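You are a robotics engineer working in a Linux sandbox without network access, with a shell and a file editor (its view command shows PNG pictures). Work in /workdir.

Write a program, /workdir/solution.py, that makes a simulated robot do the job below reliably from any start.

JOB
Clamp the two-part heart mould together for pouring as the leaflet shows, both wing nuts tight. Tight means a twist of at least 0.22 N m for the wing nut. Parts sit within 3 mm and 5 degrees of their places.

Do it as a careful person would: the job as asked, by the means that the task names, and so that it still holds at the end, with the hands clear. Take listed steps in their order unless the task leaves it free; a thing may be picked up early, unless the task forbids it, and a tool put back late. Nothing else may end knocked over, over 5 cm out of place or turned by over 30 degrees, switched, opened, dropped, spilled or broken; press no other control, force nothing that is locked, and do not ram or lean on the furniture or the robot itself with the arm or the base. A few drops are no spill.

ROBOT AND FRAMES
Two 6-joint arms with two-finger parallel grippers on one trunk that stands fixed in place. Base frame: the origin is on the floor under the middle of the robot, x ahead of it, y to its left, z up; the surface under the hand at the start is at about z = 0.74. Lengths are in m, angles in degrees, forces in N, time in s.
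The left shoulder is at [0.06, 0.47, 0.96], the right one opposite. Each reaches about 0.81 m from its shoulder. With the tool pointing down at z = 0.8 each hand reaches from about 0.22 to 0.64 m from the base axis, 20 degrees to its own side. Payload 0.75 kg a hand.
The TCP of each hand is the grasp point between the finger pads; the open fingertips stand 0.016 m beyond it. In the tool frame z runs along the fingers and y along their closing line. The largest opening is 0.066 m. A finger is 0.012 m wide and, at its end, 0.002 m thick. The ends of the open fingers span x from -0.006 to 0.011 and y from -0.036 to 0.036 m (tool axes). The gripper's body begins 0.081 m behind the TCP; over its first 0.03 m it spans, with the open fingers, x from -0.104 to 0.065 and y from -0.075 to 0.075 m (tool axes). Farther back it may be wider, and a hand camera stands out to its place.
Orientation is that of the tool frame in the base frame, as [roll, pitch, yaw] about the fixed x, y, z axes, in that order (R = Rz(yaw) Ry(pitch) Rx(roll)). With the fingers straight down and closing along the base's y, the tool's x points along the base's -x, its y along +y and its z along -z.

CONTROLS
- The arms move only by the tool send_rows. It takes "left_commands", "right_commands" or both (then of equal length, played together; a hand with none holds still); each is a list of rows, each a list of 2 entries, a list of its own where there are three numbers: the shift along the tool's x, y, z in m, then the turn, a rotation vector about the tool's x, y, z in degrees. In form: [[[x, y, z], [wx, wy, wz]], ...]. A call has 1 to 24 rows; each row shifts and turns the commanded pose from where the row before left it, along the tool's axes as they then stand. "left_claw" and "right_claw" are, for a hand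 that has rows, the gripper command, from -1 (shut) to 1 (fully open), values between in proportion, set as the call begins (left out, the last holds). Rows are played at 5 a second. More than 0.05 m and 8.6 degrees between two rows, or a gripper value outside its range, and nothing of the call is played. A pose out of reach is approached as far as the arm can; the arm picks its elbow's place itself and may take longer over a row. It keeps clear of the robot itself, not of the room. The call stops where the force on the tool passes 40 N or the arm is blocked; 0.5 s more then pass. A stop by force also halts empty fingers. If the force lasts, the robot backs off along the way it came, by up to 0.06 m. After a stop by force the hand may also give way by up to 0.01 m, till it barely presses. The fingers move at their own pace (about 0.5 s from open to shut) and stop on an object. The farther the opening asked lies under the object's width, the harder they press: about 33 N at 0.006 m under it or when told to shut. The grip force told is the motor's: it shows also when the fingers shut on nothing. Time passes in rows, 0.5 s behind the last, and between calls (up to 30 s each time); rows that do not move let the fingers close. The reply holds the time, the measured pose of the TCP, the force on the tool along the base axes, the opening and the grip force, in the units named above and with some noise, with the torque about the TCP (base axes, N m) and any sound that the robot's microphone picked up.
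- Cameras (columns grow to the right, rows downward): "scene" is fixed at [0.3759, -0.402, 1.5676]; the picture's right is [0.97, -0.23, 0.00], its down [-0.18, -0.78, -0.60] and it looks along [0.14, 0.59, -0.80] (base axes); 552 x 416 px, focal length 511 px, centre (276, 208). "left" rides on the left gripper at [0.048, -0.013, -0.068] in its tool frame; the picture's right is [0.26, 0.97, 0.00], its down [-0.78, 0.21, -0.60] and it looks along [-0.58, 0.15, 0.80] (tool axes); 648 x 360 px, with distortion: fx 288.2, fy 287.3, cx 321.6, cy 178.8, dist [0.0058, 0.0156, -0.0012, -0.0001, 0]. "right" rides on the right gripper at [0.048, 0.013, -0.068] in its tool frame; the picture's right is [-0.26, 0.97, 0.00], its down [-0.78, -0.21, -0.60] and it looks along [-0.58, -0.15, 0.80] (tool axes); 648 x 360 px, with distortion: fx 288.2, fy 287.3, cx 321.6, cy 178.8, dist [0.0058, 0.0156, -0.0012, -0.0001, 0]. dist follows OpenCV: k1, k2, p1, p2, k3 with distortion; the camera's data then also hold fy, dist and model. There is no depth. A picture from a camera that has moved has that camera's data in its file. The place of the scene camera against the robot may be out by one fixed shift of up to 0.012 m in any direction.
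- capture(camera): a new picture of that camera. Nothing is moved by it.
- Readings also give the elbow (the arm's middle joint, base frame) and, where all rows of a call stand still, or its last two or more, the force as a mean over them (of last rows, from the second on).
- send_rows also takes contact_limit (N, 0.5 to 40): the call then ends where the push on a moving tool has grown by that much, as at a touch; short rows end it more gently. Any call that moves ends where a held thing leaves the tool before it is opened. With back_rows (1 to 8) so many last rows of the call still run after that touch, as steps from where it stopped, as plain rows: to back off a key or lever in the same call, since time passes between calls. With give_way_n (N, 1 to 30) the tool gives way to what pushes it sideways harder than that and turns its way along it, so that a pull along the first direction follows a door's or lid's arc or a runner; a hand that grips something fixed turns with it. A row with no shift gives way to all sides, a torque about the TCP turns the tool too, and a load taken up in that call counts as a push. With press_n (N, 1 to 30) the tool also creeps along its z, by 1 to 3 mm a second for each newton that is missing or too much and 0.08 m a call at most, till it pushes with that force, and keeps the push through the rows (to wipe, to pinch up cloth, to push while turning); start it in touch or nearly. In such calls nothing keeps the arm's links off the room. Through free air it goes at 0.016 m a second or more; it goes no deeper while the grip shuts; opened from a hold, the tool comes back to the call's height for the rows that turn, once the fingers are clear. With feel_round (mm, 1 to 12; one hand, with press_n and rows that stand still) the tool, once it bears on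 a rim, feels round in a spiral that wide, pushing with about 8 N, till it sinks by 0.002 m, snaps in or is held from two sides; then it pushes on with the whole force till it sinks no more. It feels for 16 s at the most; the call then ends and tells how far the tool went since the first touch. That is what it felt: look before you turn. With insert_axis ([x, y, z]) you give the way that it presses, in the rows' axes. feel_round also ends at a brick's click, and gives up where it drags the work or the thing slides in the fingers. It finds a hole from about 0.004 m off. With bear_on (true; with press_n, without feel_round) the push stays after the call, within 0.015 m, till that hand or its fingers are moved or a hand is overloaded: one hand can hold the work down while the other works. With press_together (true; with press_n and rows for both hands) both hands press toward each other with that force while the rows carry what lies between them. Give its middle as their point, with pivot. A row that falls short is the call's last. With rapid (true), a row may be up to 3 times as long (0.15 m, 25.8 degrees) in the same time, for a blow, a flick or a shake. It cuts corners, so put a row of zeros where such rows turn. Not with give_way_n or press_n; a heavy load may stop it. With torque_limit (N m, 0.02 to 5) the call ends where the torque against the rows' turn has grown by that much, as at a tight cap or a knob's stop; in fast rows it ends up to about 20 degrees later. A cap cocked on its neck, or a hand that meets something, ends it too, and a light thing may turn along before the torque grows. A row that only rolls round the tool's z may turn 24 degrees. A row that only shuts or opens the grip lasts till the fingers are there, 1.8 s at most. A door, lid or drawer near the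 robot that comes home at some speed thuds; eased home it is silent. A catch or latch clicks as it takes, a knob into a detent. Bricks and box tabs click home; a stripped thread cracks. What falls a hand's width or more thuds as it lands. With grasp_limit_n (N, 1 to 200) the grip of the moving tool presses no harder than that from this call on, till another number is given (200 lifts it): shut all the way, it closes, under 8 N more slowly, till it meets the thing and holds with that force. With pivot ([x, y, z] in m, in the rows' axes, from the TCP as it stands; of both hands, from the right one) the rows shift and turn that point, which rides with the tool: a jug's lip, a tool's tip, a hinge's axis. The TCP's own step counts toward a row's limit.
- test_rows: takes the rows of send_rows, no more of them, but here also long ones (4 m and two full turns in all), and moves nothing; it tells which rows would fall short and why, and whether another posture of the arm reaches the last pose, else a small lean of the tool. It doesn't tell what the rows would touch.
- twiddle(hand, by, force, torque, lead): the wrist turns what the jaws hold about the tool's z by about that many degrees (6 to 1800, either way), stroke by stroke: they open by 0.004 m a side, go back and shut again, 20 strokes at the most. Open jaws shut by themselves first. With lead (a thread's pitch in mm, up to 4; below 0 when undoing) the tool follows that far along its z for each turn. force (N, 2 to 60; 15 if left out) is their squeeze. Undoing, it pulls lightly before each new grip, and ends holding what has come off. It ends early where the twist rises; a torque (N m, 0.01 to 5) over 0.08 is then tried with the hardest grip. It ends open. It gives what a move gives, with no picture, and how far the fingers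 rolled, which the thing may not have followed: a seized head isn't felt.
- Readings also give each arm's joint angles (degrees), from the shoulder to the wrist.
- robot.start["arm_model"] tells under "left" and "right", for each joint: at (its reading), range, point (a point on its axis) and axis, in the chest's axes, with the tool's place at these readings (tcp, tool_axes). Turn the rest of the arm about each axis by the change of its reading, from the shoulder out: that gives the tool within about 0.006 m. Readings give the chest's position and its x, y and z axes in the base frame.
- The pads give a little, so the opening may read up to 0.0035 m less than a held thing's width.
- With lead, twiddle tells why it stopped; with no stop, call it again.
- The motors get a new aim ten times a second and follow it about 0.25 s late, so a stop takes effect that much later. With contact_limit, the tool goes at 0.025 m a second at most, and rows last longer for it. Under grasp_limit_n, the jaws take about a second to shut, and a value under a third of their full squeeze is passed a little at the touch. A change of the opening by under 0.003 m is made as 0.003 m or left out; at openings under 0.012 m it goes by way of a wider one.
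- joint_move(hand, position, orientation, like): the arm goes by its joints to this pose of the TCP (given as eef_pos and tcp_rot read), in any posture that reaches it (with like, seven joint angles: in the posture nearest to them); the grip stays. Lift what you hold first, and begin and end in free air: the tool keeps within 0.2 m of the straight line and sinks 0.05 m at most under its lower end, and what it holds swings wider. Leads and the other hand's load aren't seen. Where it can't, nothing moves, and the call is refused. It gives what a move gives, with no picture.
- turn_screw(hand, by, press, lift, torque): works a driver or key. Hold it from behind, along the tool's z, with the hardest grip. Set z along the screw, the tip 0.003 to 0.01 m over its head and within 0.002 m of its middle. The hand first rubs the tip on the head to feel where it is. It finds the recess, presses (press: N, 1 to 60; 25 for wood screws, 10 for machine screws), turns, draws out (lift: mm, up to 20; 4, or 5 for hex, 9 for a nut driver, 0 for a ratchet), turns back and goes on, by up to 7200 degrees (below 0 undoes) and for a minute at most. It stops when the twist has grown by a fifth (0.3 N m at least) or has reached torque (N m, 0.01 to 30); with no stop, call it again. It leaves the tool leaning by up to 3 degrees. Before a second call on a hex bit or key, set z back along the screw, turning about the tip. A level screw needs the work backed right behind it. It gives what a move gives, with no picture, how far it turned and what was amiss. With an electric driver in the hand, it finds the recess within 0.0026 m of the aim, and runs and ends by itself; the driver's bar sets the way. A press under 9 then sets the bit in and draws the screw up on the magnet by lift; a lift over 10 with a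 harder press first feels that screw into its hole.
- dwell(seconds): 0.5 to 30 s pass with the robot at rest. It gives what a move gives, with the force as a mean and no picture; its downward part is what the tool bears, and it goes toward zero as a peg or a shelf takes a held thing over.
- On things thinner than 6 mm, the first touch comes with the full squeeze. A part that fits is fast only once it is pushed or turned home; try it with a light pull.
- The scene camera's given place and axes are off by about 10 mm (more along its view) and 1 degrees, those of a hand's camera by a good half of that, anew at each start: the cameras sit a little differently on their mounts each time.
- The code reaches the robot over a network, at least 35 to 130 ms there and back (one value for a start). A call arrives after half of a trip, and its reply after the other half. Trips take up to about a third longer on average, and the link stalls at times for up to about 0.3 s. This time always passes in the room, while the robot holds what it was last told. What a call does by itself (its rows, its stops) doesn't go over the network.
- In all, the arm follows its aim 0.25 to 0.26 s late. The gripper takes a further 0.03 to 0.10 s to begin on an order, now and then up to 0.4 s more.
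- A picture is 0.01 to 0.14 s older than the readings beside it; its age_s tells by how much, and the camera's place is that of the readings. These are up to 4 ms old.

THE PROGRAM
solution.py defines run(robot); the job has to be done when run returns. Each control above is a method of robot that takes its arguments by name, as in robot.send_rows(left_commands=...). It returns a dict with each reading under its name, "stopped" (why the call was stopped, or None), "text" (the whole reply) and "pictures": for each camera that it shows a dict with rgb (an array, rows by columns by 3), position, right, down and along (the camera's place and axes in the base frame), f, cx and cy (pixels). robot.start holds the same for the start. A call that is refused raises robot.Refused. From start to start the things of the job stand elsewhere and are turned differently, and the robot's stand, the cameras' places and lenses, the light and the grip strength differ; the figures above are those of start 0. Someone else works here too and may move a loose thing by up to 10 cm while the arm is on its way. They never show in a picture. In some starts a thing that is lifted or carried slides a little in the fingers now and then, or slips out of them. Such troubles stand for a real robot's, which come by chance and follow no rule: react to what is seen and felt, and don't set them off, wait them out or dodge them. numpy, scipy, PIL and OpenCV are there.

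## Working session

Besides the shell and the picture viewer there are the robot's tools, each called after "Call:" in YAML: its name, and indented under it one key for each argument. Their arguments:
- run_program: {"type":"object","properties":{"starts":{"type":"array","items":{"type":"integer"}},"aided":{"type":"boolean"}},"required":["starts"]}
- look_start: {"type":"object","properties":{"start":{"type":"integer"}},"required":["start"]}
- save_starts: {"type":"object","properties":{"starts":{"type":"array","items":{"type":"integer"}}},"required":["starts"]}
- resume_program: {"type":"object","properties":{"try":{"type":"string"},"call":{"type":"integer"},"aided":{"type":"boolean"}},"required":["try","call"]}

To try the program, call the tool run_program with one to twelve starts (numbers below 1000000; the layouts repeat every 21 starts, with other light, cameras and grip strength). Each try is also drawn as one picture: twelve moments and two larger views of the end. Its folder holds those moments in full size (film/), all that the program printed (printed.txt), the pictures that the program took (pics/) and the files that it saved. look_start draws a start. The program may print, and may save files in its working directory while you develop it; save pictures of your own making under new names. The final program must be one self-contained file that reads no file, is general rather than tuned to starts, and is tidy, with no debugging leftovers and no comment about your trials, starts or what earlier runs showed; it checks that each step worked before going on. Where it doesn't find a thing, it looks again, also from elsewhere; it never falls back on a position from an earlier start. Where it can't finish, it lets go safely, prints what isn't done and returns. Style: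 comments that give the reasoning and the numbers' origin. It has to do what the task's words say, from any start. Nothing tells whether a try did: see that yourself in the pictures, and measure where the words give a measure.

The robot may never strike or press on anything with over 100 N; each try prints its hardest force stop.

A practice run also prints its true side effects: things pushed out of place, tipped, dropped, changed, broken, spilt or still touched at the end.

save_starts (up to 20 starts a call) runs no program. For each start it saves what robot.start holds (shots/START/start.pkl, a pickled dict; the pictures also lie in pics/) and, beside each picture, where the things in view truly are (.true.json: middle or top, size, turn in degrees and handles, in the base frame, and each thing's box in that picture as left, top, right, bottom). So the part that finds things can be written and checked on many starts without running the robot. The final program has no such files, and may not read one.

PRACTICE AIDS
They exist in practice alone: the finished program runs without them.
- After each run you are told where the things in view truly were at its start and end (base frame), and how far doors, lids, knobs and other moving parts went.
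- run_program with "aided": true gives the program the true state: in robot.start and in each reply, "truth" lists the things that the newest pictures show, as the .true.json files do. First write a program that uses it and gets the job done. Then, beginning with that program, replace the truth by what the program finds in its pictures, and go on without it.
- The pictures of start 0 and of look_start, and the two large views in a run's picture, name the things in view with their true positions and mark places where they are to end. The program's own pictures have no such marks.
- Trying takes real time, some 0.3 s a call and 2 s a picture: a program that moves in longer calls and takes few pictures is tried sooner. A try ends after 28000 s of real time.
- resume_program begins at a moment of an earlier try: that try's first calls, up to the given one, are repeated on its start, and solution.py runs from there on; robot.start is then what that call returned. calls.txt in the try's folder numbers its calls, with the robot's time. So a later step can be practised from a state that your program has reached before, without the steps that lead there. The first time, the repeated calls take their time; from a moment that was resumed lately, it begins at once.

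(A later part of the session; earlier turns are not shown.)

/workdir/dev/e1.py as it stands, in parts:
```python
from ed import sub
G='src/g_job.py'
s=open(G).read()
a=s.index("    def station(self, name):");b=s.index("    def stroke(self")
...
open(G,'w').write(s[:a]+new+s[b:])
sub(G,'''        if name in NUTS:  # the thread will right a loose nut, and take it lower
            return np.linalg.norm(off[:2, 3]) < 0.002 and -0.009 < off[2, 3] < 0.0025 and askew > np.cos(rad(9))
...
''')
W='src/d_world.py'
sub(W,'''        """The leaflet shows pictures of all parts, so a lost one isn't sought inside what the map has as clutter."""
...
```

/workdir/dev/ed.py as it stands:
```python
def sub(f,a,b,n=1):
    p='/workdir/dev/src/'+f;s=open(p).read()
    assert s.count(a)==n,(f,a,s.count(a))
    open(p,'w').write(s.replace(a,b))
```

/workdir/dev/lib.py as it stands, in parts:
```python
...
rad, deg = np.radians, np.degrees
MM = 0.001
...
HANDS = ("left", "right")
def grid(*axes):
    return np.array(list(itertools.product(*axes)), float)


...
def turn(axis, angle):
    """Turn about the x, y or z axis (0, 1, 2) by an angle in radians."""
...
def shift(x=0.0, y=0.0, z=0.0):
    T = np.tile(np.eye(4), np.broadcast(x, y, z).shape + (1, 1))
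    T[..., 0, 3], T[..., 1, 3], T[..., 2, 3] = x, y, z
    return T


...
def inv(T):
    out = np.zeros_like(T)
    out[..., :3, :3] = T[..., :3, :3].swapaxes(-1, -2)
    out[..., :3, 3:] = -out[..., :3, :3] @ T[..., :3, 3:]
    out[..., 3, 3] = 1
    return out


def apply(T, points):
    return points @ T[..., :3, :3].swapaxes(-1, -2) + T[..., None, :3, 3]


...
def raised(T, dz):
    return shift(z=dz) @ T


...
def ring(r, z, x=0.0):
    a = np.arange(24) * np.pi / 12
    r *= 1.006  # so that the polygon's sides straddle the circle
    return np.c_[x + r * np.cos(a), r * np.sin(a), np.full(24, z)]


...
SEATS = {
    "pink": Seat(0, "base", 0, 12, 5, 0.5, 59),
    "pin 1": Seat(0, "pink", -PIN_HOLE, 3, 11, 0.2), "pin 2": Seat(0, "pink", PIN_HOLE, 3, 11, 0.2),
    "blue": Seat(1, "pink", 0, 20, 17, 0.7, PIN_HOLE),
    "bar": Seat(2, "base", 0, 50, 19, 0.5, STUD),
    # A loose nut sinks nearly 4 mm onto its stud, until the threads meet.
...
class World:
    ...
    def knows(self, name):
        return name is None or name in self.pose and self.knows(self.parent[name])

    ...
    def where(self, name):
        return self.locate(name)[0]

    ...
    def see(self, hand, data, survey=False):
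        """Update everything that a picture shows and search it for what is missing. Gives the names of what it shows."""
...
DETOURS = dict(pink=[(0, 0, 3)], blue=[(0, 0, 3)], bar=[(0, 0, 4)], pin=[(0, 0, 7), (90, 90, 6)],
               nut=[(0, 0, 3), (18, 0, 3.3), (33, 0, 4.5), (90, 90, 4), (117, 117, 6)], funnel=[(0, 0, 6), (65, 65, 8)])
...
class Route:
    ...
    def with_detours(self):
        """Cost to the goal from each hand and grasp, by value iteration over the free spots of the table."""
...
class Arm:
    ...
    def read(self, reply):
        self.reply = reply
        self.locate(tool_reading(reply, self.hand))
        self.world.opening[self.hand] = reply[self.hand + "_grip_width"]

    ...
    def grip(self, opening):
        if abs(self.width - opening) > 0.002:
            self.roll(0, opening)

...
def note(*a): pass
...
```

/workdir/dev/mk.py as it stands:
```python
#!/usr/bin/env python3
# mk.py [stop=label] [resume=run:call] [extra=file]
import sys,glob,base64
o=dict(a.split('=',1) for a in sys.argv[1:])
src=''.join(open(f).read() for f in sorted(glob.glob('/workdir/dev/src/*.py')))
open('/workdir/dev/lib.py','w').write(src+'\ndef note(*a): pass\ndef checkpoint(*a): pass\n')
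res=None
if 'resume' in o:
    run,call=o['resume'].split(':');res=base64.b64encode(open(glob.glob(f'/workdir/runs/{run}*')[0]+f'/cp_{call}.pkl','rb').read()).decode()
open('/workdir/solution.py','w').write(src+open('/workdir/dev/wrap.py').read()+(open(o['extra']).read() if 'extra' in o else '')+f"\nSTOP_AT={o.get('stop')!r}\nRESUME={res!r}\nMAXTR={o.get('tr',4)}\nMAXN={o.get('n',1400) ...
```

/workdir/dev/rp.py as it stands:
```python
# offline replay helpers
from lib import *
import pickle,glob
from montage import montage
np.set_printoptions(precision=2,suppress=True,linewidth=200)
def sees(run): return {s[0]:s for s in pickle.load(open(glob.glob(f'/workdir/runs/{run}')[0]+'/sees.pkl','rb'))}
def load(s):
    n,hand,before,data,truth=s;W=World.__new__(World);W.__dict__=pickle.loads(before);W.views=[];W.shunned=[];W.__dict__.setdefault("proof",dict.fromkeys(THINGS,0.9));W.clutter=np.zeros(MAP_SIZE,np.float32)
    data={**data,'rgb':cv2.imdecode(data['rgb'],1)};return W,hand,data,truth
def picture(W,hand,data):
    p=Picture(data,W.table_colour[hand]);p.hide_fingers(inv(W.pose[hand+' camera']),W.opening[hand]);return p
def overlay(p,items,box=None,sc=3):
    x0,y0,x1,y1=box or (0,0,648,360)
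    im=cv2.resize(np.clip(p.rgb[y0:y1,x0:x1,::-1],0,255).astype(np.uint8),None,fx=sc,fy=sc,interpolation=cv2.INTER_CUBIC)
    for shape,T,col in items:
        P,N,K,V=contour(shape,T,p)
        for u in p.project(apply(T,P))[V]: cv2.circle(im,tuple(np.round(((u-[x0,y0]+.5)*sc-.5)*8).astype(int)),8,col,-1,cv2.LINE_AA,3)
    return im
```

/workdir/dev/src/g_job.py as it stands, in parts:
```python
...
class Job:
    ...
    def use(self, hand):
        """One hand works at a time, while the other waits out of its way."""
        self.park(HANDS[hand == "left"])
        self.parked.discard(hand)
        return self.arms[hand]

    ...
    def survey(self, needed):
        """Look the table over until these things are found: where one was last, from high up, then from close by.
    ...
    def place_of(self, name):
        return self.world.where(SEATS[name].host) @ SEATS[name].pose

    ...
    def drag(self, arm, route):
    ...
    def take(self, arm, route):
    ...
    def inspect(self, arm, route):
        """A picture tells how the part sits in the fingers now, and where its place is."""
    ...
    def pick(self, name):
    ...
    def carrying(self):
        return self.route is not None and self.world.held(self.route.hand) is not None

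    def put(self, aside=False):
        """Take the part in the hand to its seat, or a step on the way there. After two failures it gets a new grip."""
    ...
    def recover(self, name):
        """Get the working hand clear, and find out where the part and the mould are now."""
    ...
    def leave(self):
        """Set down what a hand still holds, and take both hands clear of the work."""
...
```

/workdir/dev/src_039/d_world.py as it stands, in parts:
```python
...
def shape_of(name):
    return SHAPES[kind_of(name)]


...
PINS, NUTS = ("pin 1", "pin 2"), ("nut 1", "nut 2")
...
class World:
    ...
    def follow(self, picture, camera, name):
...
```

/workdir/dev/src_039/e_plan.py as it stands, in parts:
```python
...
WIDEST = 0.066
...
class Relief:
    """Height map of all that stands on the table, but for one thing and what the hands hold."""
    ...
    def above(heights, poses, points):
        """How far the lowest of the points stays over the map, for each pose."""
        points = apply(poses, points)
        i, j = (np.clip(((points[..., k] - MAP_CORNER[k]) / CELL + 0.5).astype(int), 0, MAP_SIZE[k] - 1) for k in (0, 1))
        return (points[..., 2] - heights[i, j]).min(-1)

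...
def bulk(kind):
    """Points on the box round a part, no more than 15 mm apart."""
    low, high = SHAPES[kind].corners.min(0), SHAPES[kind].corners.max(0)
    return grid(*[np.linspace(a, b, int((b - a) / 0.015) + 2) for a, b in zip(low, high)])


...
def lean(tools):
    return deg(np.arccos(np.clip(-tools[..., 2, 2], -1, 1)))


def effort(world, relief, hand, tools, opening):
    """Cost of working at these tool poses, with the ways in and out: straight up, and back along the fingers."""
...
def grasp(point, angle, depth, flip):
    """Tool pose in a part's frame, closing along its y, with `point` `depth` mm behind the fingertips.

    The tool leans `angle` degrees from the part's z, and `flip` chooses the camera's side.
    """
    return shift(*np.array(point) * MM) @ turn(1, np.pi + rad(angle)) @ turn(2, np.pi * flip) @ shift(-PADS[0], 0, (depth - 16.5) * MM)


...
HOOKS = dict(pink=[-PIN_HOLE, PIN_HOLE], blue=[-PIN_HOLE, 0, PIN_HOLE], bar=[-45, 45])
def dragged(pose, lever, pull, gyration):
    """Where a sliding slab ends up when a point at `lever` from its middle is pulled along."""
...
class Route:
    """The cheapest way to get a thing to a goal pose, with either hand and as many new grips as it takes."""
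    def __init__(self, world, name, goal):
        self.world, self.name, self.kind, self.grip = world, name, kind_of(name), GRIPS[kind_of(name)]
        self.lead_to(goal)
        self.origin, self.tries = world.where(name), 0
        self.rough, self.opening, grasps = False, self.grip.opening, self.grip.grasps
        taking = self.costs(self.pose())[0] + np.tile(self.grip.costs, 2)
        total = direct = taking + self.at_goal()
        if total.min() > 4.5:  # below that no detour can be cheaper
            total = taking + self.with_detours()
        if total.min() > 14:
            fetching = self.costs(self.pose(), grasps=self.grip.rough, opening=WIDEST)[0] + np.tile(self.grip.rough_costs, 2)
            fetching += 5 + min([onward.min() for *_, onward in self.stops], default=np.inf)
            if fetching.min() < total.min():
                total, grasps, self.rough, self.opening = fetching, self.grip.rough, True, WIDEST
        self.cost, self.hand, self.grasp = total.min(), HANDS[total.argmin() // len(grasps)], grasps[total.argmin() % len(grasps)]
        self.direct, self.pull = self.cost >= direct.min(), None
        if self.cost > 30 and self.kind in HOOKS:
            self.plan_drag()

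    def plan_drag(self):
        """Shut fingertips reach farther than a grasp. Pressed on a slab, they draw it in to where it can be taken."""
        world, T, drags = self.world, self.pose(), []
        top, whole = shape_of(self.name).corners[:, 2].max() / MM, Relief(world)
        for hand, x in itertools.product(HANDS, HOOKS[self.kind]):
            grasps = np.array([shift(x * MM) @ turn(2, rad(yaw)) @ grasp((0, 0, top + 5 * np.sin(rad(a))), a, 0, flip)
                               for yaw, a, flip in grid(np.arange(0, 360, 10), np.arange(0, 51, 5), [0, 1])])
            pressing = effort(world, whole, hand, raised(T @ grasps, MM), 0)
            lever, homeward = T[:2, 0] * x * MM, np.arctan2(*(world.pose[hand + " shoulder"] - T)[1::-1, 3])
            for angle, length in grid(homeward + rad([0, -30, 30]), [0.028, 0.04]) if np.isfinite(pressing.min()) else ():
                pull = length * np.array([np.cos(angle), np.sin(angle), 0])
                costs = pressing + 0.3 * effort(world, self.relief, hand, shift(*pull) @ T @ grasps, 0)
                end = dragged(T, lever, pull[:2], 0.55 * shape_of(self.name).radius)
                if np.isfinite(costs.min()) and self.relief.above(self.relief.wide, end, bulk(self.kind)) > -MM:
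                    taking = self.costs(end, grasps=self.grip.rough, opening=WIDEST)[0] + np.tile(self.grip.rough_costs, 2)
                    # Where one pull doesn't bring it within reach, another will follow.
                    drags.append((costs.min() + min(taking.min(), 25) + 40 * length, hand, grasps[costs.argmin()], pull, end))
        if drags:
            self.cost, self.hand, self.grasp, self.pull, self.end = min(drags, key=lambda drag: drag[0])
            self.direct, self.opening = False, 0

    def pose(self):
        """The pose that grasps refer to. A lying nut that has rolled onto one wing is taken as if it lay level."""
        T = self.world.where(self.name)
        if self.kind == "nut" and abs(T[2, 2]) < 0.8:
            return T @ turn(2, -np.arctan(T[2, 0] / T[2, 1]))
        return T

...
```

```bash
cd /workdir/dev; python3 - <<'EOF'
s=open('e1.py').read()
a=s.index("s=open(G).read()");b=s.index("sub(G,'''        if name in NUTS:")
s=s[:a]+s[b:]
s=s.replace("G='src/g_job.py'","G='g_job.py'").replace("W='src/d_world.py'","W='d_world.py'")
exec(s)
from ed import sub
P='e_plan.py'
src=open('src/'+P).read()
a=src.index("    def plan_drag(self):");b=src.index("    def pose(self):")
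new='''    def pulls(self, hand):
        """Points to set shut fingertips on, each with the moves from there: (pull, where that leaves the thing)."""
        T, shape = self.pose(), shape_of(self.name)
        homeward = np.arctan2(*(self.world.pose[hand + " shoulder"] - T)[1::-1, 3])
        for x in HOOKS.get(self.kind, ()):  # a slab is pressed on, and drawn toward the shoulder
            pulls = [length * turn(2, angle)[:3, 0] for angle, length in grid(homeward + rad([0, -30, 30]), [0.028, 0.04])]
            yield (T @ [x * MM, 0, shape.corners[:, 2].max(), 1])[:3], [
                (pull, dragged(T, T[:2, 0] * x * MM, pull[:2], 0.55 * shape.radius)) for pull in pulls]
        corners, middle = apply(T, shape.corners), apply(T, shape.middle[None])[0]
        for way in turn(2, rad(np.arange(0, 360, 30)))[:, :3, 0] if self.kind not in HOOKS else ():  # a small part is pushed along
            point = middle + way * (((corners - middle) @ way).min() - 0.011)
            yield np.r_[point[:2], corners[:, 2].min()], [((length + 0.008) * way, shift(*length * way) @ T) for length in (0.025, 0.04)]

    def plan_drag(self):
        """Shut fingertips reach farther than a grasp, and into narrower places. They move a thing to where it can be taken."""
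        world, whole, drags = self.world, Relief(self.world), []
        tips = np.array([turn(2, rad(yaw)) @ grasp((0, 0, 5 * np.sin(rad(a))), a, 0, flip)
                         for yaw, a, flip in grid(np.arange(0, 360, 10), np.arange(0, 51, 5), [0, 1])])
        for hand in HANDS:
            for point, moves in self.pulls(hand):
                tools = shift(*point) @ tips
                pressing = effort(world, whole, hand, raised(tools, MM), 0)
                for pull, end in moves if np.isfinite(pressing.min()) else ():
                    costs = pressing + sum(0.15 * effort(world, self.relief, hand, raised(shift(*pull / k) @ tools, MM), 0) for k in (1, 2))
                    if np.isfinite(costs.min()) and self.relief.above(self.relief.wide, raised(end, 3 * MM), bulk(self.kind)) > -3 * MM:
                        taking = self.costs(end, grasps=self.grip.rough, opening=WIDEST)[0] + np.tile(self.grip.rough_costs, 2)
                        # Where one pull doesn't bring it within reach, another will follow.
                        further = 25 + 50 * np.linalg.norm((end - world.pose[hand + " shoulder"])[:2, 3])
                        drags.append((costs.min() + min(taking.min(), further) + 40 * np.linalg.norm(pull),
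                                      hand, inv(self.pose()) @ tools[costs.argmin()], pull, end))
        if drags:
            self.cost, self.hand, self.grasp, self.pull, self.end = min(drags, key=lambda drag: drag[0])
            self.direct, self.opening = False, 0

'''
open('src/'+P,'w').write(src[:a]+new+src[b:])
sub(P,'''        if self.cost > 30 and self.kind in HOOKS:
''','''        if self.cost > 30 and (self.kind in HOOKS or world.parent[name] is None):
''')
EOF
grep -n "def with_detours" -A22 src/e_plan.py; ls /workdir/runs/039_start175/cp_*; grep -n "" /workdir/runs/039_start175/calls.txt | sed -n '594,600p'
```

```text
263:    def with_detours(self):
264-        """Cost to the goal from each hand and grasp, by value iteration over the free spots of the table."""
265-        tables = []
266-        for dropped, rested, cost in DETOURS[self.kind]:
267-            yaws = [0] if rested == 0 and self.kind in ROUND else np.arange(0, 360 if dropped else 180, 20)
268-            step = 0.03 if self.kind == "bar" else 0.045  # there are few places for the long bar
269-            x, y, yaw = grid(np.arange(0.24, 0.58, step), np.arange(-0.405, 0.41, step), rad(yaws)).T
270-            spots, put, get = on_table(x, y, yaw), resting(self.kind, dropped), resting(self.kind, rested)
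271-            points = apply(get, bulk(self.kind))
272-            spots = spots[self.relief.above(self.relief.wide, spots, points * [1.05, 1.15, 0]) > -MM]
273-            if len(spots):
274-                taking = self.costs(get, spots)
275-                tables.append((spots, put, get, taking if dropped == rested else self.costs(put, spots), taking, cost))
276-        ahead = direct = self.at_goal()
277-        for _ in range(4):
278-            self.stops = [(spots, put, get, cost + (taking + np.tile(self.grip.costs, 2) + ahead).min(1))
279-                          for spots, put, get, _, taking, cost in tables]
280-            ahead = np.min([direct] + [(table[3] + stop[3][:, None]).min(0) for table, stop in zip(tables, self.stops)], 0)
281-        return ahead
282-
283-    def best_turn(self, poses, grasp):
284-        """Of all poses that look like these, the one that suits the hand best with this grasp, and its cost."""
285-        poses = (poses[..., None, :, :] @ self.grip.symmetries).reshape(-1, 4, 4)
/workdir/runs/039_start175/cp_0.pkl
/workdir/runs/039_start175/cp_110.pkl
/workdir/runs/039_start175/cp_151.pkl
/workdir/runs/039_start175/cp_192.pkl
/workdir/runs/039_start175/cp_268.pkl
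/workdir/runs/039_start175/cp_322.pkl
/workdir/runs/039_start175/cp_462.pkl
594:594 680.6 s joint_move
595:595 681.7 s dwell
596:596 681.8 s capture
597:597 690.4 s joint_move
598:598 691.3 s joint_move
599:599 692.3 s joint_move
600:600 693.4 s joint_move
```

```bash
cd /workdir/runs; for k in pink blue bar pin nut funnel; do echo -n "$k: "; grep -h " route $k" 03[679]_start*/out.txt | sed -E 's/.*(left|right) ([0-9.inf]+) .*/\2/' | sort -g | tail -14 | tr '\n' ' '; echo; done
```

```text
pink: 3.5 3.5 4.1 4.3 5.2 5.4 6.4 6.4 6.5 6.6 6.7 8.2 8.4 9.3 
blue: 5.6 5.6 6.0 6.0 6.8 6.8 7.1 7.3 8.3 9.5 10.6 10.8 12.2 13.7 
bar: 14.8 14.9 15.1 15.5 15.5 15.5 16.0 16.9 17.0 17.7 17.8 18.1 18.1 21.6 
pin: 7.9 8.2 8.4 8.5 8.5 8.6 8.6 9.3 10.0 11.5 14.4 17.3 inf inf 
nut: inf inf inf inf inf inf inf inf inf inf inf inf inf inf 
funnel: 1.1 1.7 1.8 2.7 2.8 4.1 4.3 4.5 4.7 5.9 5.9 6.0 9.3 9.5 
```

```bash
cd /workdir/runs; grep -h " route nut" 03[679]_start*/out.txt | sed -E 's/.*(left|right) ([0-9.inf]+) .*/\2/' | grep -v inf | sort -g | tail -24 | tr '\n' ' '; cd /workdir/dev; python3 - <<'EOF'
from ed import sub
P='e_plan.py'
sub(P,'''        if self.cost > 30 and (self.kind in HOOKS or world.parent[name] is None):
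''','''        if self.cost > (30 if self.kind in HOOKS else 60) and (self.kind in HOOKS or world.parent[name] is None):
''')
sub(P,'''        world, whole, drags = self.world, Relief(self.world), []
''','''        world, whole, drags = self.world, Relief(self.world), []
        T, box = self.pose(), bulk(self.kind)
        dip = apply(T, box)[:, 2].min() - apply(T, shape_of(self.name).corners)[:, 2].min()  # of a tilted part's box, under the part
''')
sub(P,'''self.relief.above(self.relief.wide, raised(end, 3 * MM), bulk(self.kind)) > -3 * MM:''','''self.relief.above(self.relief.wide, end, box) > dip - 1.5 * MM:''')
sub(P,'''inv(self.pose()) @ tools[costs.argmin()]''','''inv(T) @ tools[costs.argmin()]''')
sub(P,'''                taking = self.costs(get, spots)
                tables.append((spots, put, get, taking if dropped == rested else self.costs(put, spots), taking, cost))
''','''                taking = self.costs(get, spots)
                # A small part may tumble as it is let go, so it gets more room where there is some.
                around = np.vstack([ring(r, 0) for r in (45, 60, 75)]) * MM
                cost += 1.2 * (self.kind not in HOOKS) * (self.relief.above(self.relief.wide, spots, around) < -MM)
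                tables.append((spots, put, get, taking if dropped == rested else self.costs(put, spots), taking, cost))
''')
EOF
./mk.py tr=8 n=1300; cat > t2.py <<'EOF'
from rp import *
import time,zlib
run='039_start175'
S=sees(run);cp=pickle.loads(zlib.decompress(open(f'/workdir/runs/{run}/cp_462.pkl','rb').read()))
W,h,data,t=load(S[606]);W.clutter=cp['world']['clutter'];W.see(h,data)
print(W.where('nut 2'),W.where('funnel'))
t0=time.time();r=Route(W,'nut 2',W.where('base')@SEATS['nut 2'].pose);print(time.time()-t0,r.cost,r.hand,r.pull)
if r.pull is not None: print(r.pose()@r.grasp,lean(r.pose()@r.grasp),r.end)
cv2.imwrite('/workdir/view/a.png',cv2.imread(f'/workdir/runs/{run}/v0606.jpg'))
EOF
OMP_NUM_THREADS=1 python3 t2.py
```

```text
10.1 10.5 10.7 11.2 11.2 11.3 11.3 11.4 11.4 11.4 11.6 11.7 12.7 12.7 12.7 12.8 12.8 13.0 13.0 13.4 13.5 13.8 16.5 17.6 [[-0.76 -0.36 -0.54  0.43]
 [-0.64  0.3   0.7  -0.4 ]
 [-0.09  0.88 -0.46  0.75]
 [ 0.    0.    0.    1.  ]] [[ 1.    0.03  0.    0.43]
 [-0.03  1.   -0.   -0.35]
 [-0.    0.    1.    0.74]
 [ 0.    0.    0.    1.  ]]
10.844704151153564 3.639307130379679 right [ 0.04 -0.02  0.  ]
[[ 0.49  0.87  0.09  0.4 ]
 [ 0.85 -0.5   0.15 -0.38]
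 [ 0.17 -0.   -0.98  0.76]
 [ 0.    0.    0.    1.  ]] 9.99999999999994 [[-0.79 -0.28 -0.54  0.46]
 [-0.61  0.36  0.7  -0.42]
 [-0.    0.89 -0.46  0.75]
 [ 0.    0.    0.    1.  ]]
```

View /workdir/view/a.png

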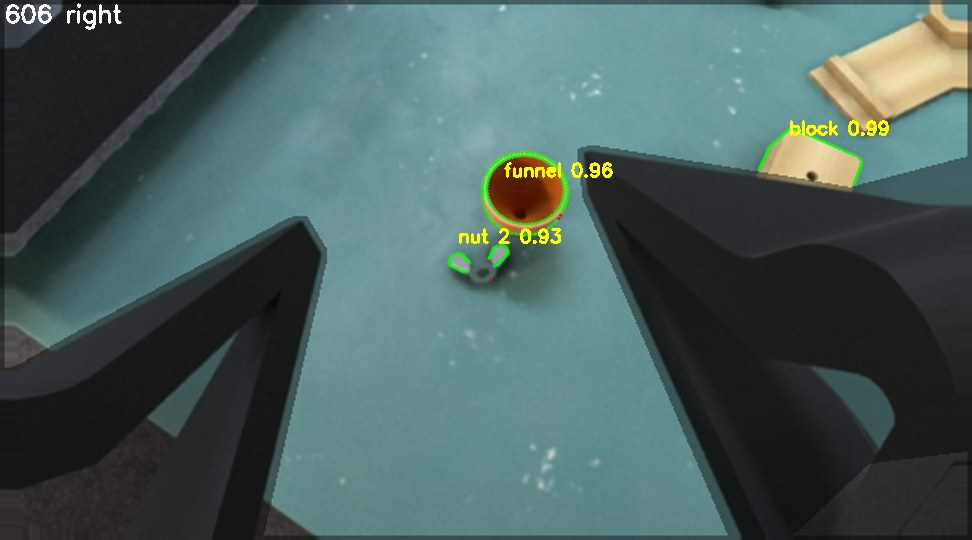

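```bash
cd /workdir/dev; python3 - <<'EOF'
from ed import sub
sub('e_plan.py','''(30 if self.kind in HOOKS else 60)''','30')
EOF
cat > x_sync.py <<'EOF'

_MAIN=MAIN
def MAIN(job):
    for arm in job.arms.values(): arm.read(arm.robot.start); arm.command=arm.q
    job.parked=set()
    _MAIN(job)
EOF
./mk.py tr=8 n=1300 resume=039_start175:462 extra=x_sync.py
```

```text
(no output)
```

Call:
resume_program:
  try: "039_start175"
  call: 597
  aided: true

```text
start 175: the program ran to its end; ended at 1085 s after 284 calls; force stops 0; side effects: none; picture: runs/040_start175/film.png
truly, at the start (base frame, m): clamp base middle [0.418, -0.045, 0.774], turned -172.0 degrees; pink mould half middle [0.37, 0.135, 0.75], turned -149.0 degrees; core pin middle [0.579, -0.237, 0.765], turned -90.0 degrees; core pin middle [0.579, -0.277, 0.765], turned -90.0 degrees; blue mould half middle [0.595, 0.164, 0.749], turned 116.0 degrees; clamp bar middle [0.623, -0.095, 0.756], turned -124.0 degrees; pouring funnel middle [0.43, -0.352, 0.765], turned 59.0 degrees; wing nut middle [0.657, -0.341, 0.748], turned 27.0 degrees; wing nut middle [0.443, -0.162, 0.748], turned -89.0 degrees; parts block middle [0.579, -0.282, 0.75], turned -90.0 degrees; clamp bar rest middle [0.623, -0.095, 0.746], turned -124.0 degrees
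truly, at the end (base frame, m): clamp base middle [0.418, -0.045, 0.774], turned -172.0 degrees; pink mould half middle [0.419, -0.044, 0.762], turned -172.0 degrees; blue mould half middle [0.419, -0.043, 0.781], turned -172.0 degrees; clamp bar middle [0.419, -0.044, 0.794], turned -172.0 degrees; pouring funnel middle [0.419, -0.043, 0.805], turned 91.0 degrees; wing nut middle [0.341, -0.055, 0.809], turned -91.0 degrees; cottage roof slab middle [0.514, 0.462, 0.754], turned -90.0 degrees; cottage roof slab middle [0.514, 0.383, 0.754], turned 90.0 degrees; cottage ridge beam middle [0.514, 0.31, 0.746], turned -90.0 degrees; cottage base middle [0.519, 0.597, 0.752], turned -90.0 degrees; parts block middle [0.582, -0.281, 0.75], turned -91.0 degrees
```

```bash
cd /workdir/dev; grep -E "=====|station|TROUBLE|stroke|shoved|STOP|route|drag|width|found|END|placed" /workdir/runs/040_start175/out.txt | cut -c1-130
```

```text
 462 ===== run the second nut down t=0 real=1216
 462 route nut 2 right 11.7 True [-10.   9.   4.] 104.0
 466 TROUBLE nut 2 does not show
 472 TROUBLE nut 2 is not where it was
 478   found nut 2 0.67 [ 0.41 -0.2   0.74]
 478 route nut 2 right 2.1 False [ 0.  7. 24.] 20.0
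 491 width 0.0375
 515 placed? nut 2 True [ -0.18   0.    -0.    -0.1   -0.22 149.82]
 515 station nut 2 right 4.7 14.0
 526 stroke -112 gap 7.35 [-2.31 -0.49 -4.23] 1.6 0
 531 stroke -112 gap 6.72 [-0.47 -0.75 -2.94] 1.0 0
 535 stroke -112 gap 6.72 [ 0.54  0.18 -0.76] 0.3 0
 540 stroke -112 gap 6.1 [1.02 0.37 1.94] 0.7 0
 545 stroke -112 gap 5.47 [ 0.01 -0.01  1.2 ] 0.4 0
 546 STOP stopped in row 13 (right hand): the held thing left the tool; the commanded pose is now the measured one
 551 stroke -132 gap 4.92 [0.61 0.37 4.83] 1.6 0
 555 stroke -132 gap 4.92 [-0.05 -0.2  -2.22] 0.7 0
 560 stroke -133 gap 4.3 [-0.27 -0.67 -2.09] 0.7 0
 565 stroke -134 gap 3.67 [-0.75 -0.25 -2.07] 0.7 0
 570 stroke -135 gap 3.05 [-1.21 -0.1  -1.6 ] 0.7 0
 575 stroke -142 gap 2.45 [-0.19  0.74  1.49] 0.6 0
 580 stroke -146 gap 1.84 [-0.64  1.33  3.15] 1.2 0
 584 stroke -147 gap 1.84 [-1.19  0.32 -0.12] 0.4 0
 589 stroke -152 gap 1.24 [-0.47  0.83  2.45] 0.9 0
 596 stroke -162 gap 0.65 [-0.2   0.04  1.93] 0.6 0
 603 stroke -172 gap 0.06 [0.02 1.09 1.72] 0.7 0
 610 stroke -3 gap -0.27 [0.   0.65 1.15] 0.5 0
 612 STOP stopped in row 14 (right hand): the torque grew by the amount asked; the commanded pose is now the measured one
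 621 ===== tighten the first nut t=944.3 real=1816
 621 station nut 1 right 0.0 0.0
 632 stroke -65 gap 0.69 [-0.85  0.81 -1.5 ] 0.6 0
 635 STOP stopped in row 8 (right hand): the torque grew by the amount asked; the commanded pose is now the measured one
 637 STOP stopped (right hand): the held thing left the tool; the commanded pose is now the measured one
 643 STOP stopped (right hand): the held thing left the tool; the commanded pose is now the measured one
 650 stroke -106 gap 0.21 [ 0.46 -0.42 -0.03] 0.2 0
 652 STOP stopped in row 10 (right hand): the torque grew by the amount asked; the commanded pose is now the measured one
 668 STOP stopped (right hand): the held thing left the tool; the commanded pose is now the measured one
 672 ===== tighten the second nut t=1008.4 real=1953
 672 station nut 2 right 4.6 12.0
 683 stroke -144 gap -0.28 [-0.31  1.12  0.44] 0.4 0
 685 STOP stopped in row 10 (right hand): the torque grew by the amount asked; the commanded pose is now the measured one
 692 STOP stopped (right hand): the held thing left the tool; the commanded pose is now the measured one
 696 ===== set the funnel in t=1036.7 real=2011
 696 route funnel right 0.3 False [ 4.  0. 53.] 5.0
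 710 width 0.0462
 745 placed? funnel True [0.6  0.64 0.2  0.1  0.19 0.02]
 746 END t=1084.9 real=2096
```

```bash
cd /workdir/dev; cat x_rough.py; ls x_*; for s in 0 1 2 3 4 5 6 7 8 9 10 11 12 13 14 15 16 17 18 19 20; do python3 - <<EOF
import json,glob
f=glob.glob('/workdir/shots/$s/pics/*scene.true.json')
if f:
    T=json.load(open(f[0]));T=T if isinstance(T,list) else T.get('things',T)
    print($s,[(t['name'][:4],[round(x,2) for x in t['centre'][:2]]) for t in T if t['name'] in('clamp base','wing nut','pouring funnel')])
EOF
done
```

```text
def MAIN(job):
    job.survey(['base']); W = job.world
    g = GRIPS['nut']; n = 2*19*5
    for name in NUTS:
      for k in (2, 3, 4) if name == 'nut 2' else (4, 3, 2):
        try:
            job.survey([name]); W.watched = name
            job.route = route = Route(W, name, job.place_of(name)); route.with_detours()
            grasps = g.rough[:n][k::5]
            c = route.costs(route.pose(), grasps=grasps, opening=WIDEST)[0]
            note('=====', name, k, c.min(), W.where(name)[2, :3])
            if not np.isfinite(c.min()): continue
            route.hand, route.grasp, route.rough, route.opening, route.pull = HANDS[c.argmin() // len(grasps)], grasps[c.argmin() % len(grasps)], True, WIDEST, None
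            arm = job.use(route.hand); job.take(arm, route); job.inspect(arm, route); job.put(aside=True)
        except Trouble as t:
            note('TROUBLE', t)
            try: job.recover(name)
            except Trouble as t: note('TROUBLE', t)
            if job.carrying(): job.put(aside=True)
    job.leave()
x_rough.py
x_sync.py
0 [('clam', [0.49, 0.14]), ('pour', [0.42, -0.07]), ('wing', [0.35, -0.03]), ('wing', [0.65, -0.18])]
1 [('clam', [0.34, 0.02]), ('pour', [0.51, -0.37]), ('wing', [0.52, 0.12]), ('wing', [0.3, -0.33])]
2 [('clam', [0.44, -0.01]), ('pour', [0.44, -0.22]), ('wing', [0.5, -0.34]), ('wing', [0.28, -0.04])]
3 [('clam', [0.52, -0.01]), ('pour', [0.41, -0.3]), ('wing', [0.35, -0.04]), ('wing', [0.35, -0.16])]
4 [('clam', [0.36, -0.11]), ('pour', [0.39, -0.24]), ('wing', [0.43, 0.02]), ('wing', [0.51, -0.38])]
5 [('clam', [0.4, 0.01]), ('pour', [0.29, -0.25]), ('wing', [0.64, -0.1]), ('wing', [0.57, -0.32])]
6 [('clam', [0.41, -0.01]), ('pour', [0.65, -0.24]), ('wing', [0.47, -0.21]), ('wing', [0.44, -0.27])]
7 [('clam', [0.42, -0.04]), ('pour', [0.43, -0.35]), ('wing', [0.66, -0.34]), ('wing', [0.44, -0.16])]
8 [('clam', [0.43, -0.04]), ('pour', [0.33, -0.25]), ('wing', [0.51, -0.24]), ('wing', [0.66, -0.2])]
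9 [('clam', [0.37, -0.09]), ('pour', [0.51, -0.26]), ('wing', [0.37, 0.17]), ('wing', [0.51, -0.02])]
10 [('clam', [0.34, 0.02]), ('pour', [0.67, -0.17]), ('wing', [0.46, -0.23]), ('wing', [0.38, -0.15])]
11 [('clam', [0.35, -0.05]), ('pour', [0.52, -0.1]), ('wing', [0.45, -0.28]), ('wing', [0.68, -0.27])]
12 [('clam', [0.44, 0.0]), ('pour', [0.42, -0.14]), ('wing', [0.28, -0.26]), ('wing', [0.56, -0.15])]
13 [('clam', [0.51, 0.02]), ('pour', [0.36, -0.13]), ('wing', [0.6, -0.3]), ('wing', [0.45, -0.21])]
14 [('clam', [0.43, 0.01]), ('pour', [0.45, -0.28]), ('wing', [0.53, -0.22]), ('wing', [0.41, -0.17])]
15 [('clam', [0.36, -0.06]), ('pour', [0.34, -0.28]), ('wing', [0.5, -0.18]), ('wing', [0.6, -0.4])]
16 [('clam', [0.43, -0.06]), ('pour', [0.56, -0.35]), ('wing', [0.63, -0.18]), ('wing', [0.73, -0.24])]
17 [('clam', [0.44, -0.04]), ('pour', [0.49, -0.22]), ('wing', [0.41, -0.38]), ('wing', [0.41, -0.27])]
18 [('clam', [0.37, 0.22]), ('pour', [0.46, -0.15]), ('wing', [0.37, -0.06]), ('wing', [0.48, 0.11])]
19 [('clam', [0.36, -0.12]), ('pour', [0.32, -0.26]), ('wing', [0.45, -0.36]), ('wing', [0.53, -0.28])]
20 [('clam', [0.42, 0.07]), ('pour', [0.74, -0.3]), ('wing', [0.55, -0.26]), ('wing', [0.41, -0.09])]
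```

```bash
cd /workdir/dev; cat > x_sweep.py <<'EOF'

def MAIN(job):
    job.survey(['base']); W = job.world
    def guarded(name, f):
        try:
            job.survey([name]); W.watched = name; f(name)
        except Trouble as t:
            note('TROUBLE', t)
            try: job.recover(name)
            except Trouble as t: note('TROUBLE', t)
            if job.carrying(): job.put(aside=True)
    def sweep(name):
        job.route = route = Route(W, name, job.place_of(name)); route.plan_drag(); a = W.where(name)
        note('===== sweep', name, route.cost, route.pull, a[:3, 3] / MM, a[2, :3])
        if route.pull is None: return
        job.drag(job.use(route.hand), route); b = W.where(name)
        note('  swept', (b - a)[:3, 3] / MM, 'planned', (route.end - a)[:3, 3] / MM, b[2, :3])
    def lay(name):
        keep = DETOURS['nut']; DETOURS['nut'] = [(90, 90, 4)]
        try:
            job.route = route = Route(W, name, job.place_of(name)); route.with_detours(); T = route.pose()
            c = route.costs(T)[0] + np.tile(route.grip.costs, 2) + np.tile([0.02 * abs(lean(g) - 70) for g in route.grip.grasps], 2); n = len(route.grip.grasps)
            note('===== lay', name, c.min(), W.where(name)[2, :3])
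            if not np.isfinite(c.min()): return
            route.hand, route.grasp, route.rough, route.opening, route.pull = HANDS[c.argmin() // n], route.grip.grasps[c.argmin() % n], False, route.grip.opening, None
            arm = job.use(route.hand); job.take(arm, route); job.inspect(arm, route); job.put(aside=True)
        finally: DETOURS['nut'] = keep
    def stand(name):
        note('===== stand', name, W.where(name)[2, :3]); job.pick(name)
        if job.carrying(): job.put(aside=True)
        if W.knows(name): note('  stood', W.where(name)[2, :3])
    for name in NUTS:
        for f in (sweep, lay, stand): guarded(name, f)
    job.leave()
EOF
./mk.py tr=8 n=1300 extra=x_sweep.py
```

```text
(no output)
```

Call:
run_program:
  starts: [63,67,70,72]
  aided: true

```text
start 63: the program ran to its end; ended at 148 s after 112 calls; force stops 0; side effects: none; picture: runs/041_start63/film.png
truly, at the start (base frame, m): clamp base middle [0.487, 0.135, 0.774], turned -87.0 degrees; pink mould half middle [0.378, 0.087, 0.75], turned 82.0 degrees; core pin middle [0.553, -0.101, 0.765], turned -107.0 degrees; core pin middle [0.541, -0.139, 0.765], turned -107.0 degrees; blue mould half middle [0.559, 0.323, 0.749], turned 8.0 degrees; clamp bar middle [0.589, 0.068, 0.756], turned -93.0 degrees; pouring funnel middle [0.425, -0.075, 0.765], turned 125.0 degrees; wing nut middle [0.352, -0.027, 0.748], turned -154.0 degrees; wing nut middle [0.645, -0.175, 0.748], turned 172.0 degrees; clamp bar rest middle [0.589, 0.068, 0.746], turned -93.0 degrees; parts block middle [0.54, -0.144, 0.75], turned -107.0 degrees; cottage ridge beam middle [0.514, 0.511, 0.746], turned -90.0 degrees; heart mould leaflet middle [0.817, 0.108, 0.873],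 turned -85.0 degrees
truly, at the end (base frame, m): clamp base middle [0.487, 0.135, 0.774], turned -87.0 degrees; pink mould half middle [0.378, 0.087, 0.75], turned 82.0 degrees; core pin middle [0.553, -0.101, 0.765], turned -107.0 degrees; core pin middle [0.541, -0.139, 0.765], turned -107.0 degrees; blue mould half middle [0.559, 0.323, 0.749], turned 8.0 degrees; clamp bar middle [0.589, 0.068, 0.756], turned -93.0 degrees; pouring funnel middle [0.425, -0.075, 0.765], turned 125.0 degrees; wing nut middle [0.394, -0.082, 0.747], turned -131.0 degrees; wing nut middle [0.416, -0.27, 0.747], turned 21.0 degrees; cottage ridge beam middle [0.514, 0.511, 0.746], turned -90.0 degrees; cottage roof slab middle [0.514, 0.583, 0.754], turned 90.0 degrees; cottage roof slab middle [0.514, 0.663, 0.754], turned -90.0 degrees

start 67: the program ran to its end; ended at 230 s after 201 calls; force stops 0; side effects: none; picture: runs/041_start67/film.png
truly, at the start (base frame, m): clamp base middle [0.362, -0.111, 0.774], turned 174.0 degrees; pink mould half middle [0.449, 0.196, 0.75], turned -87.0 degrees; core pin middle [0.508, -0.221, 0.765], turned -77.0 degrees; blue mould half middle [0.576, 0.112, 0.749], turned 131.0 degrees; clamp bar middle [0.622, -0.165, 0.756], turned -81.0 degrees; pouring funnel middle [0.389, -0.241, 0.765], turned -139.0 degrees; wing nut middle [0.43, 0.02, 0.748], turned 6.0 degrees; wing nut middle [0.513, -0.383, 0.748], turned -99.0 degrees; parts block middle [0.518, -0.265, 0.75], turned -77.0 degrees; cottage ridge beam middle [0.514, 0.31, 0.746], turned -90.0 degrees; clamp bar rest middle [0.622, -0.165, 0.746], turned -81.0 degrees; cottage roof slab middle [0.514, 0.383, 0.754], turned 90.0 degrees
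truly, at the end (base frame, m): clamp base middle [0.362, -0.111, 0.774], turned 174.0 degrees; pink mould half middle [0.449, 0.196, 0.75], turned -87.0 degrees; core pin middle [0.508, -0.219, 0.765], turned -77.0 degrees; blue mould half middle [0.576, 0.112, 0.749], turned 131.0 degrees; clamp bar middle [0.622, -0.165, 0.756], turned -81.0 degrees; pouring funnel middle [0.389, -0.241, 0.765], turned -139.0 degrees; wing nut middle [0.333, 0.096, 0.748], turned 121.0 degrees; wing nut middle [0.292, -0.351, 0.75], turned -59.0 degrees; cottage ridge beam middle [0.514, 0.31, 0.746], turned -90.0 degrees; parts block middle [0.518, -0.263, 0.75], turned -77.0 degrees

start 70: the program ran to its end; ended at 206 s after 172 calls; force stops 1, the hardest at 40 N; side effects: none; picture: runs/041_start70/film.png
truly, at the start (base frame, m): clamp base middle [0.418, -0.045, 0.774], turned -172.0 degrees; pink mould half middle [0.37, 0.135, 0.75], turned -149.0 degrees; core pin middle [0.579, -0.237, 0.765], turned -90.0 degrees; core pin middle [0.579, -0.277, 0.765], turned -90.0 degrees; blue mould half middle [0.595, 0.164, 0.749], turned 116.0 degrees; clamp bar middle [0.623, -0.095, 0.756], turned -124.0 degrees; pouring funnel middle [0.43, -0.352, 0.765], turned 59.0 degrees; wing nut middle [0.657, -0.341, 0.748], turned 27.0 degrees; wing nut middle [0.443, -0.162, 0.748], turned -89.0 degrees; parts block middle [0.579, -0.282, 0.75], turned -90.0 degrees; clamp bar rest middle [0.623, -0.095, 0.746], turned -124.0 degrees
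truly, at the end (base frame, m): clamp base middle [0.418, -0.045, 0.774], turned -172.0 degrees; pink mould half middle [0.37, 0.135, 0.75], turned -149.0 degrees; core pin middle [0.578, -0.277, 0.765], turned -90.0 degrees; blue mould half middle [0.595, 0.164, 0.749], turned 116.0 degrees; clamp bar middle [0.623, -0.095, 0.756], turned -124.0 degrees; pouring funnel middle [0.43, -0.352, 0.765], turned 59.0 degrees; wing nut middle [0.711, -0.294, 0.748], turned -142.0 degrees; wing nut middle [0.465, -0.179, 0.75], turned -40.0 degrees; cottage roof slab middle [0.514, 0.462, 0.754], turned -90.0 degrees; cottage roof slab middle [0.514, 0.383, 0.754], turned 90.0 degrees; cottage ridge beam middle [0.514, 0.31, 0.746], turned -90.0 degrees; cottage base middle [0.519, 0.597, 0.752], turned -90.0 degrees; parts block middle [0.578, -0.282, 0.75], turned -90.0 degrees

start 72: the program ran to its end; ended at 224 s after 196 calls; force stops 1, the hardest at 40 N; side effects: none; picture: runs/041_start72/film.png
truly, at the start (base frame, m): clamp base middle [0.367, -0.091, 0.774], turned 55.0 degrees; pink mould half middle [0.451, 0.281, 0.75], turned 9.0 degrees; core pin middle [0.584, -0.073, 0.765], turned -93.0 degrees; core pin middle [0.582, -0.113, 0.765], turned -93.0 degrees; blue mould half middle [0.622, 0.275, 0.749], turned -175.0 degrees; clamp bar middle [0.533, 0.12, 0.756], turned -88.0 degrees; pouring funnel middle [0.511, -0.254, 0.765], turned 106.0 degrees; wing nut middle [0.369, 0.172, 0.748], turned 20.0 degrees; wing nut middle [0.506, -0.022, 0.748], turned -4.0 degrees; clamp bar rest middle [0.533, 0.12, 0.746], turned -88.0 degrees; parts block middle [0.582, -0.118, 0.75], turned -93.0 degrees
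truly, at the end (base frame, m): clamp base middle [0.367, -0.091, 0.774], turned 55.0 degrees; pink mould half middle [0.451, 0.281, 0.75], turned 9.0 degrees; core pin middle [0.584, -0.073, 0.765], turned -93.0 degrees; blue mould half middle [0.622, 0.275, 0.749], turned -175.0 degrees; clamp bar middle [0.533, 0.12, 0.756], turned -88.0 degrees; pouring funnel middle [0.511, -0.254, 0.765], turned 106.0 degrees; wing nut middle [0.329, 0.091, 0.748], turned -60.0 degrees; wing nut middle [0.287, -0.275, 0.748], turned 60.0 degrees; cottage ridge beam middle [0.514, 0.461, 0.746], turned -90.0 degrees; cottage roof slab middle [0.514, 0.533, 0.754], turned 90.0 degrees; cottage roof slab middle [0.514, 0.613, 0.754], turned -90.0 degrees
```

```bash
cd /workdir/dev; for s in 63 67 70 72; do echo "## $s"; grep -E "=====|TROUBLE|STOP|route|swept|stood|width|found nut|END|Error" /workdir/runs/041_start$s/out.txt | cut -c1-150; done
```

```text
## 63
   4   found nut 1 0.95 [ 0.35 -0.04  0.75]
   7   found nut 2 0.97 [ 0.65 -0.18  0.75]
  20 ===== sweep nut 1 1.8200050431604167 [ 0.03 -0.02  0.  ] [361.09 -37.91 748.29] [-0.02  1.    0.  ]
  28 TROUBLE nut 1 does not show
  36   found nut 1 0.76 [ 0.41 -0.09  0.75]
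  40 ===== lay nut 1 inf [ 0.04  0.89 -0.46]
  40 ===== stand nut 1 [ 0.04  0.89 -0.46]
  40 route nut 1 left inf False [ 0.  3. 26.] 0.0
  40 TROUBLE nut 1 is out of reach
  46 ===== sweep nut 2 5.815550881215534 [ 0.02 -0.03  0.  ] [ 647.38 -187.98  748.36] [-0.01  1.    0.  ]
  73   swept [ 7.46 -4.75 -0.08] planned [ 12.5  -21.65   0.  ] [0.31 0.95 0.01]
  73 ===== lay nut 2 inf [0.31 0.95 0.01]
  73 ===== stand nut 2 [0.31 0.95 0.01]
  73 route nut 2 right 10.6 True [12.  8.  2.] 111.0
  92 width 0.0302
 111   stood [-0.02  0.89 -0.45]
 112 END t=148.2 real=199
## 67
   4   found nut 1 0.97 [ 0.51 -0.4   0.75]
   4   found nut 2 0.94 [0.44 0.02 0.75]
  20 ===== sweep nut 1 1.8269977918640161 [ 0.03 -0.02  0.  ] [ 516.23 -396.82  748.33] [-0.01  1.    0.  ]
  47   swept [ 9.73 -0.97  0.08] planned [ 21.65 -12.5    0.  ] [ 0.17  0.99 -0.01]
  47 ===== lay nut 1 0.5322684469951855 [ 0.17  0.99 -0.01]
  59 width 0.0122
  63 TROUBLE missed nut 1
  73   found nut 1 0.74 [ 0.55 -0.4   0.74]
  77 ===== stand nut 1 [ 0. -0.  1.]
  77 route nut 1 right 0.0 False [ 0. -3. 26.] 0.0
  90 width 0.0378
 107   stood [ 0. -0.  1.]
 107 ===== sweep nut 2 2.4182937227339214 [0.03 0.02 0.  ] [427.98  20.55 748.35] [0.01 1.   0.  ]
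 133   swept [11.3   7.24  0.04] planned [21.65 12.5   0.  ] [-0.31  0.95 -0.02]
 133 ===== lay nut 2 0.9700024711225188 [-0.31  0.95 -0.02]
 151 width 0.0125
 155 TROUBLE missed nut 2
 166 TROUBLE nut 2 is not where it was
 169   found nut 2 0.83 [0.45 0.06 0.75]
 169 ===== stand nut 2 [-0.02  0.89 -0.45]
 169 route nut 2 left 13.7 False [ 0. 10.  7.] 115.0
 183 width 0.0378
 200   stood [-0.31  0.95 -0.  ]
 201 END t=229.8 real=297
## 70
   4   found nut 1 0.95 [ 0.45 -0.15  0.75]
  10   found nut 2 0.98 [ 0.65 -0.32  0.75]
  20 ===== sweep nut 1 1.8244255123830584 [ 0.02 -0.03  0.  ] [ 455.79 -160.58  748.33] [0.01 1.   0.  ]
  47   swept [ 4.64 -8.87  0.35] planned [ 12.5  -21.65   0.  ] [-0.33  0.94 -0.  ]
  47 ===== lay nut 1 0.3478650779113117 [-0.33  0.94 -0.  ]
  60 width 0.0
  64 TROUBLE missed nut 1
  75   found nut 1 0.81 [ 0.47 -0.18  0.74]
  78 ===== stand nut 1 [-0. -0.  1.]
  78 route nut 1 right 0.0 False [ 0. -3. 26.] 0.0
  90 width 0.0376
 107   stood [ 0. -0.  1.]
 107 ===== sweep nut 2 3.741128087382841 [-0.02  0.03  0.  ] [ 653.32 -331.89  748.35] [ 0.02  1.   -0.  ]
 134   swept [ 2.85 12.03  0.22] planned [-12.5   21.65   0.  ] [ 0.28  0.96 -0.05]
 134 ===== lay nut 2 inf [ 0.28  0.96 -0.05]
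 134 ===== stand nut 2 [ 0.28  0.96 -0.05]
 134 route nut 2 right 15.6 True [-0. 11. 14.] 76.0
 154 width 0.0
 155 STOP stopped in row 1 (right hand): the force on the tool passed its limit at 40 N (the readings are from after the stop); the commanded pose is 
 155 TROUBLE stopped in row 1 (right hand): the force on the tool passed its limit at 40 N (the readings are from after the stop); the commanded pose 
 168   found nut 2 0.95 [ 0.72 -0.3   0.75]
 172 END t=205.5 real=270
## 72
   4   found nut 1 0.94 [ 0.51 -0.02  0.75]
   4   found nut 2 0.9 [0.38 0.19 0.75]
  20 ===== sweep nut 1 4.499257972112663 [-0.   -0.03  0.  ] [503.22 -10.9  748.33] [ 0.01  1.   -0.  ]
  46   swept [ -3.88 -15.33  -0.11] planned [  0. -25.   0.] [ 0.43  0.9  -0.04]
  46 ===== lay nut 1 0.7394931701415038 [ 0.43  0.9  -0.04]
  64 width 0.0374
  82 ===== stand nut 1 [ 0.3   0.95 -0.  ]
  82 route nut 1 right 6.9 False [ 0. 11. 17.] 65.0
  95 STOP stopped in row 1 (right hand): the force on the tool passed its limit at 40 N (the readings are from after the stop); the commanded pose is 
  95 TROUBLE stopped in row 1 (right hand): the force on the tool passed its limit at 40 N (the readings are from after the stop); the commanded pose 
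 105 ===== sweep nut 2 1.823008913435487 [0.03 0.   0.  ] [362.85 184.15 748.36] [0.01 1.   0.  ]
 132   swept [10.46  2.12  0.23] planned [25.  0.  0.] [-0.31  0.95 -0.05]
 132 ===== lay nut 2 0.38301755602462273 [-0.31  0.95 -0.05]
 144 width 0.0
 148 TROUBLE missed nut 2
 158   found nut 2 0.72 [0.34 0.18 0.75]
 162 ===== stand nut 2 [ 0.01  0.89 -0.45]
 162 route nut 2 left 13.2 False [ 0. 10.  7.] 115.0
 178 width 0.0376
 195   stood [ 0.33  0.94 -0.  ]
 196 END t=223.6 real=292
```

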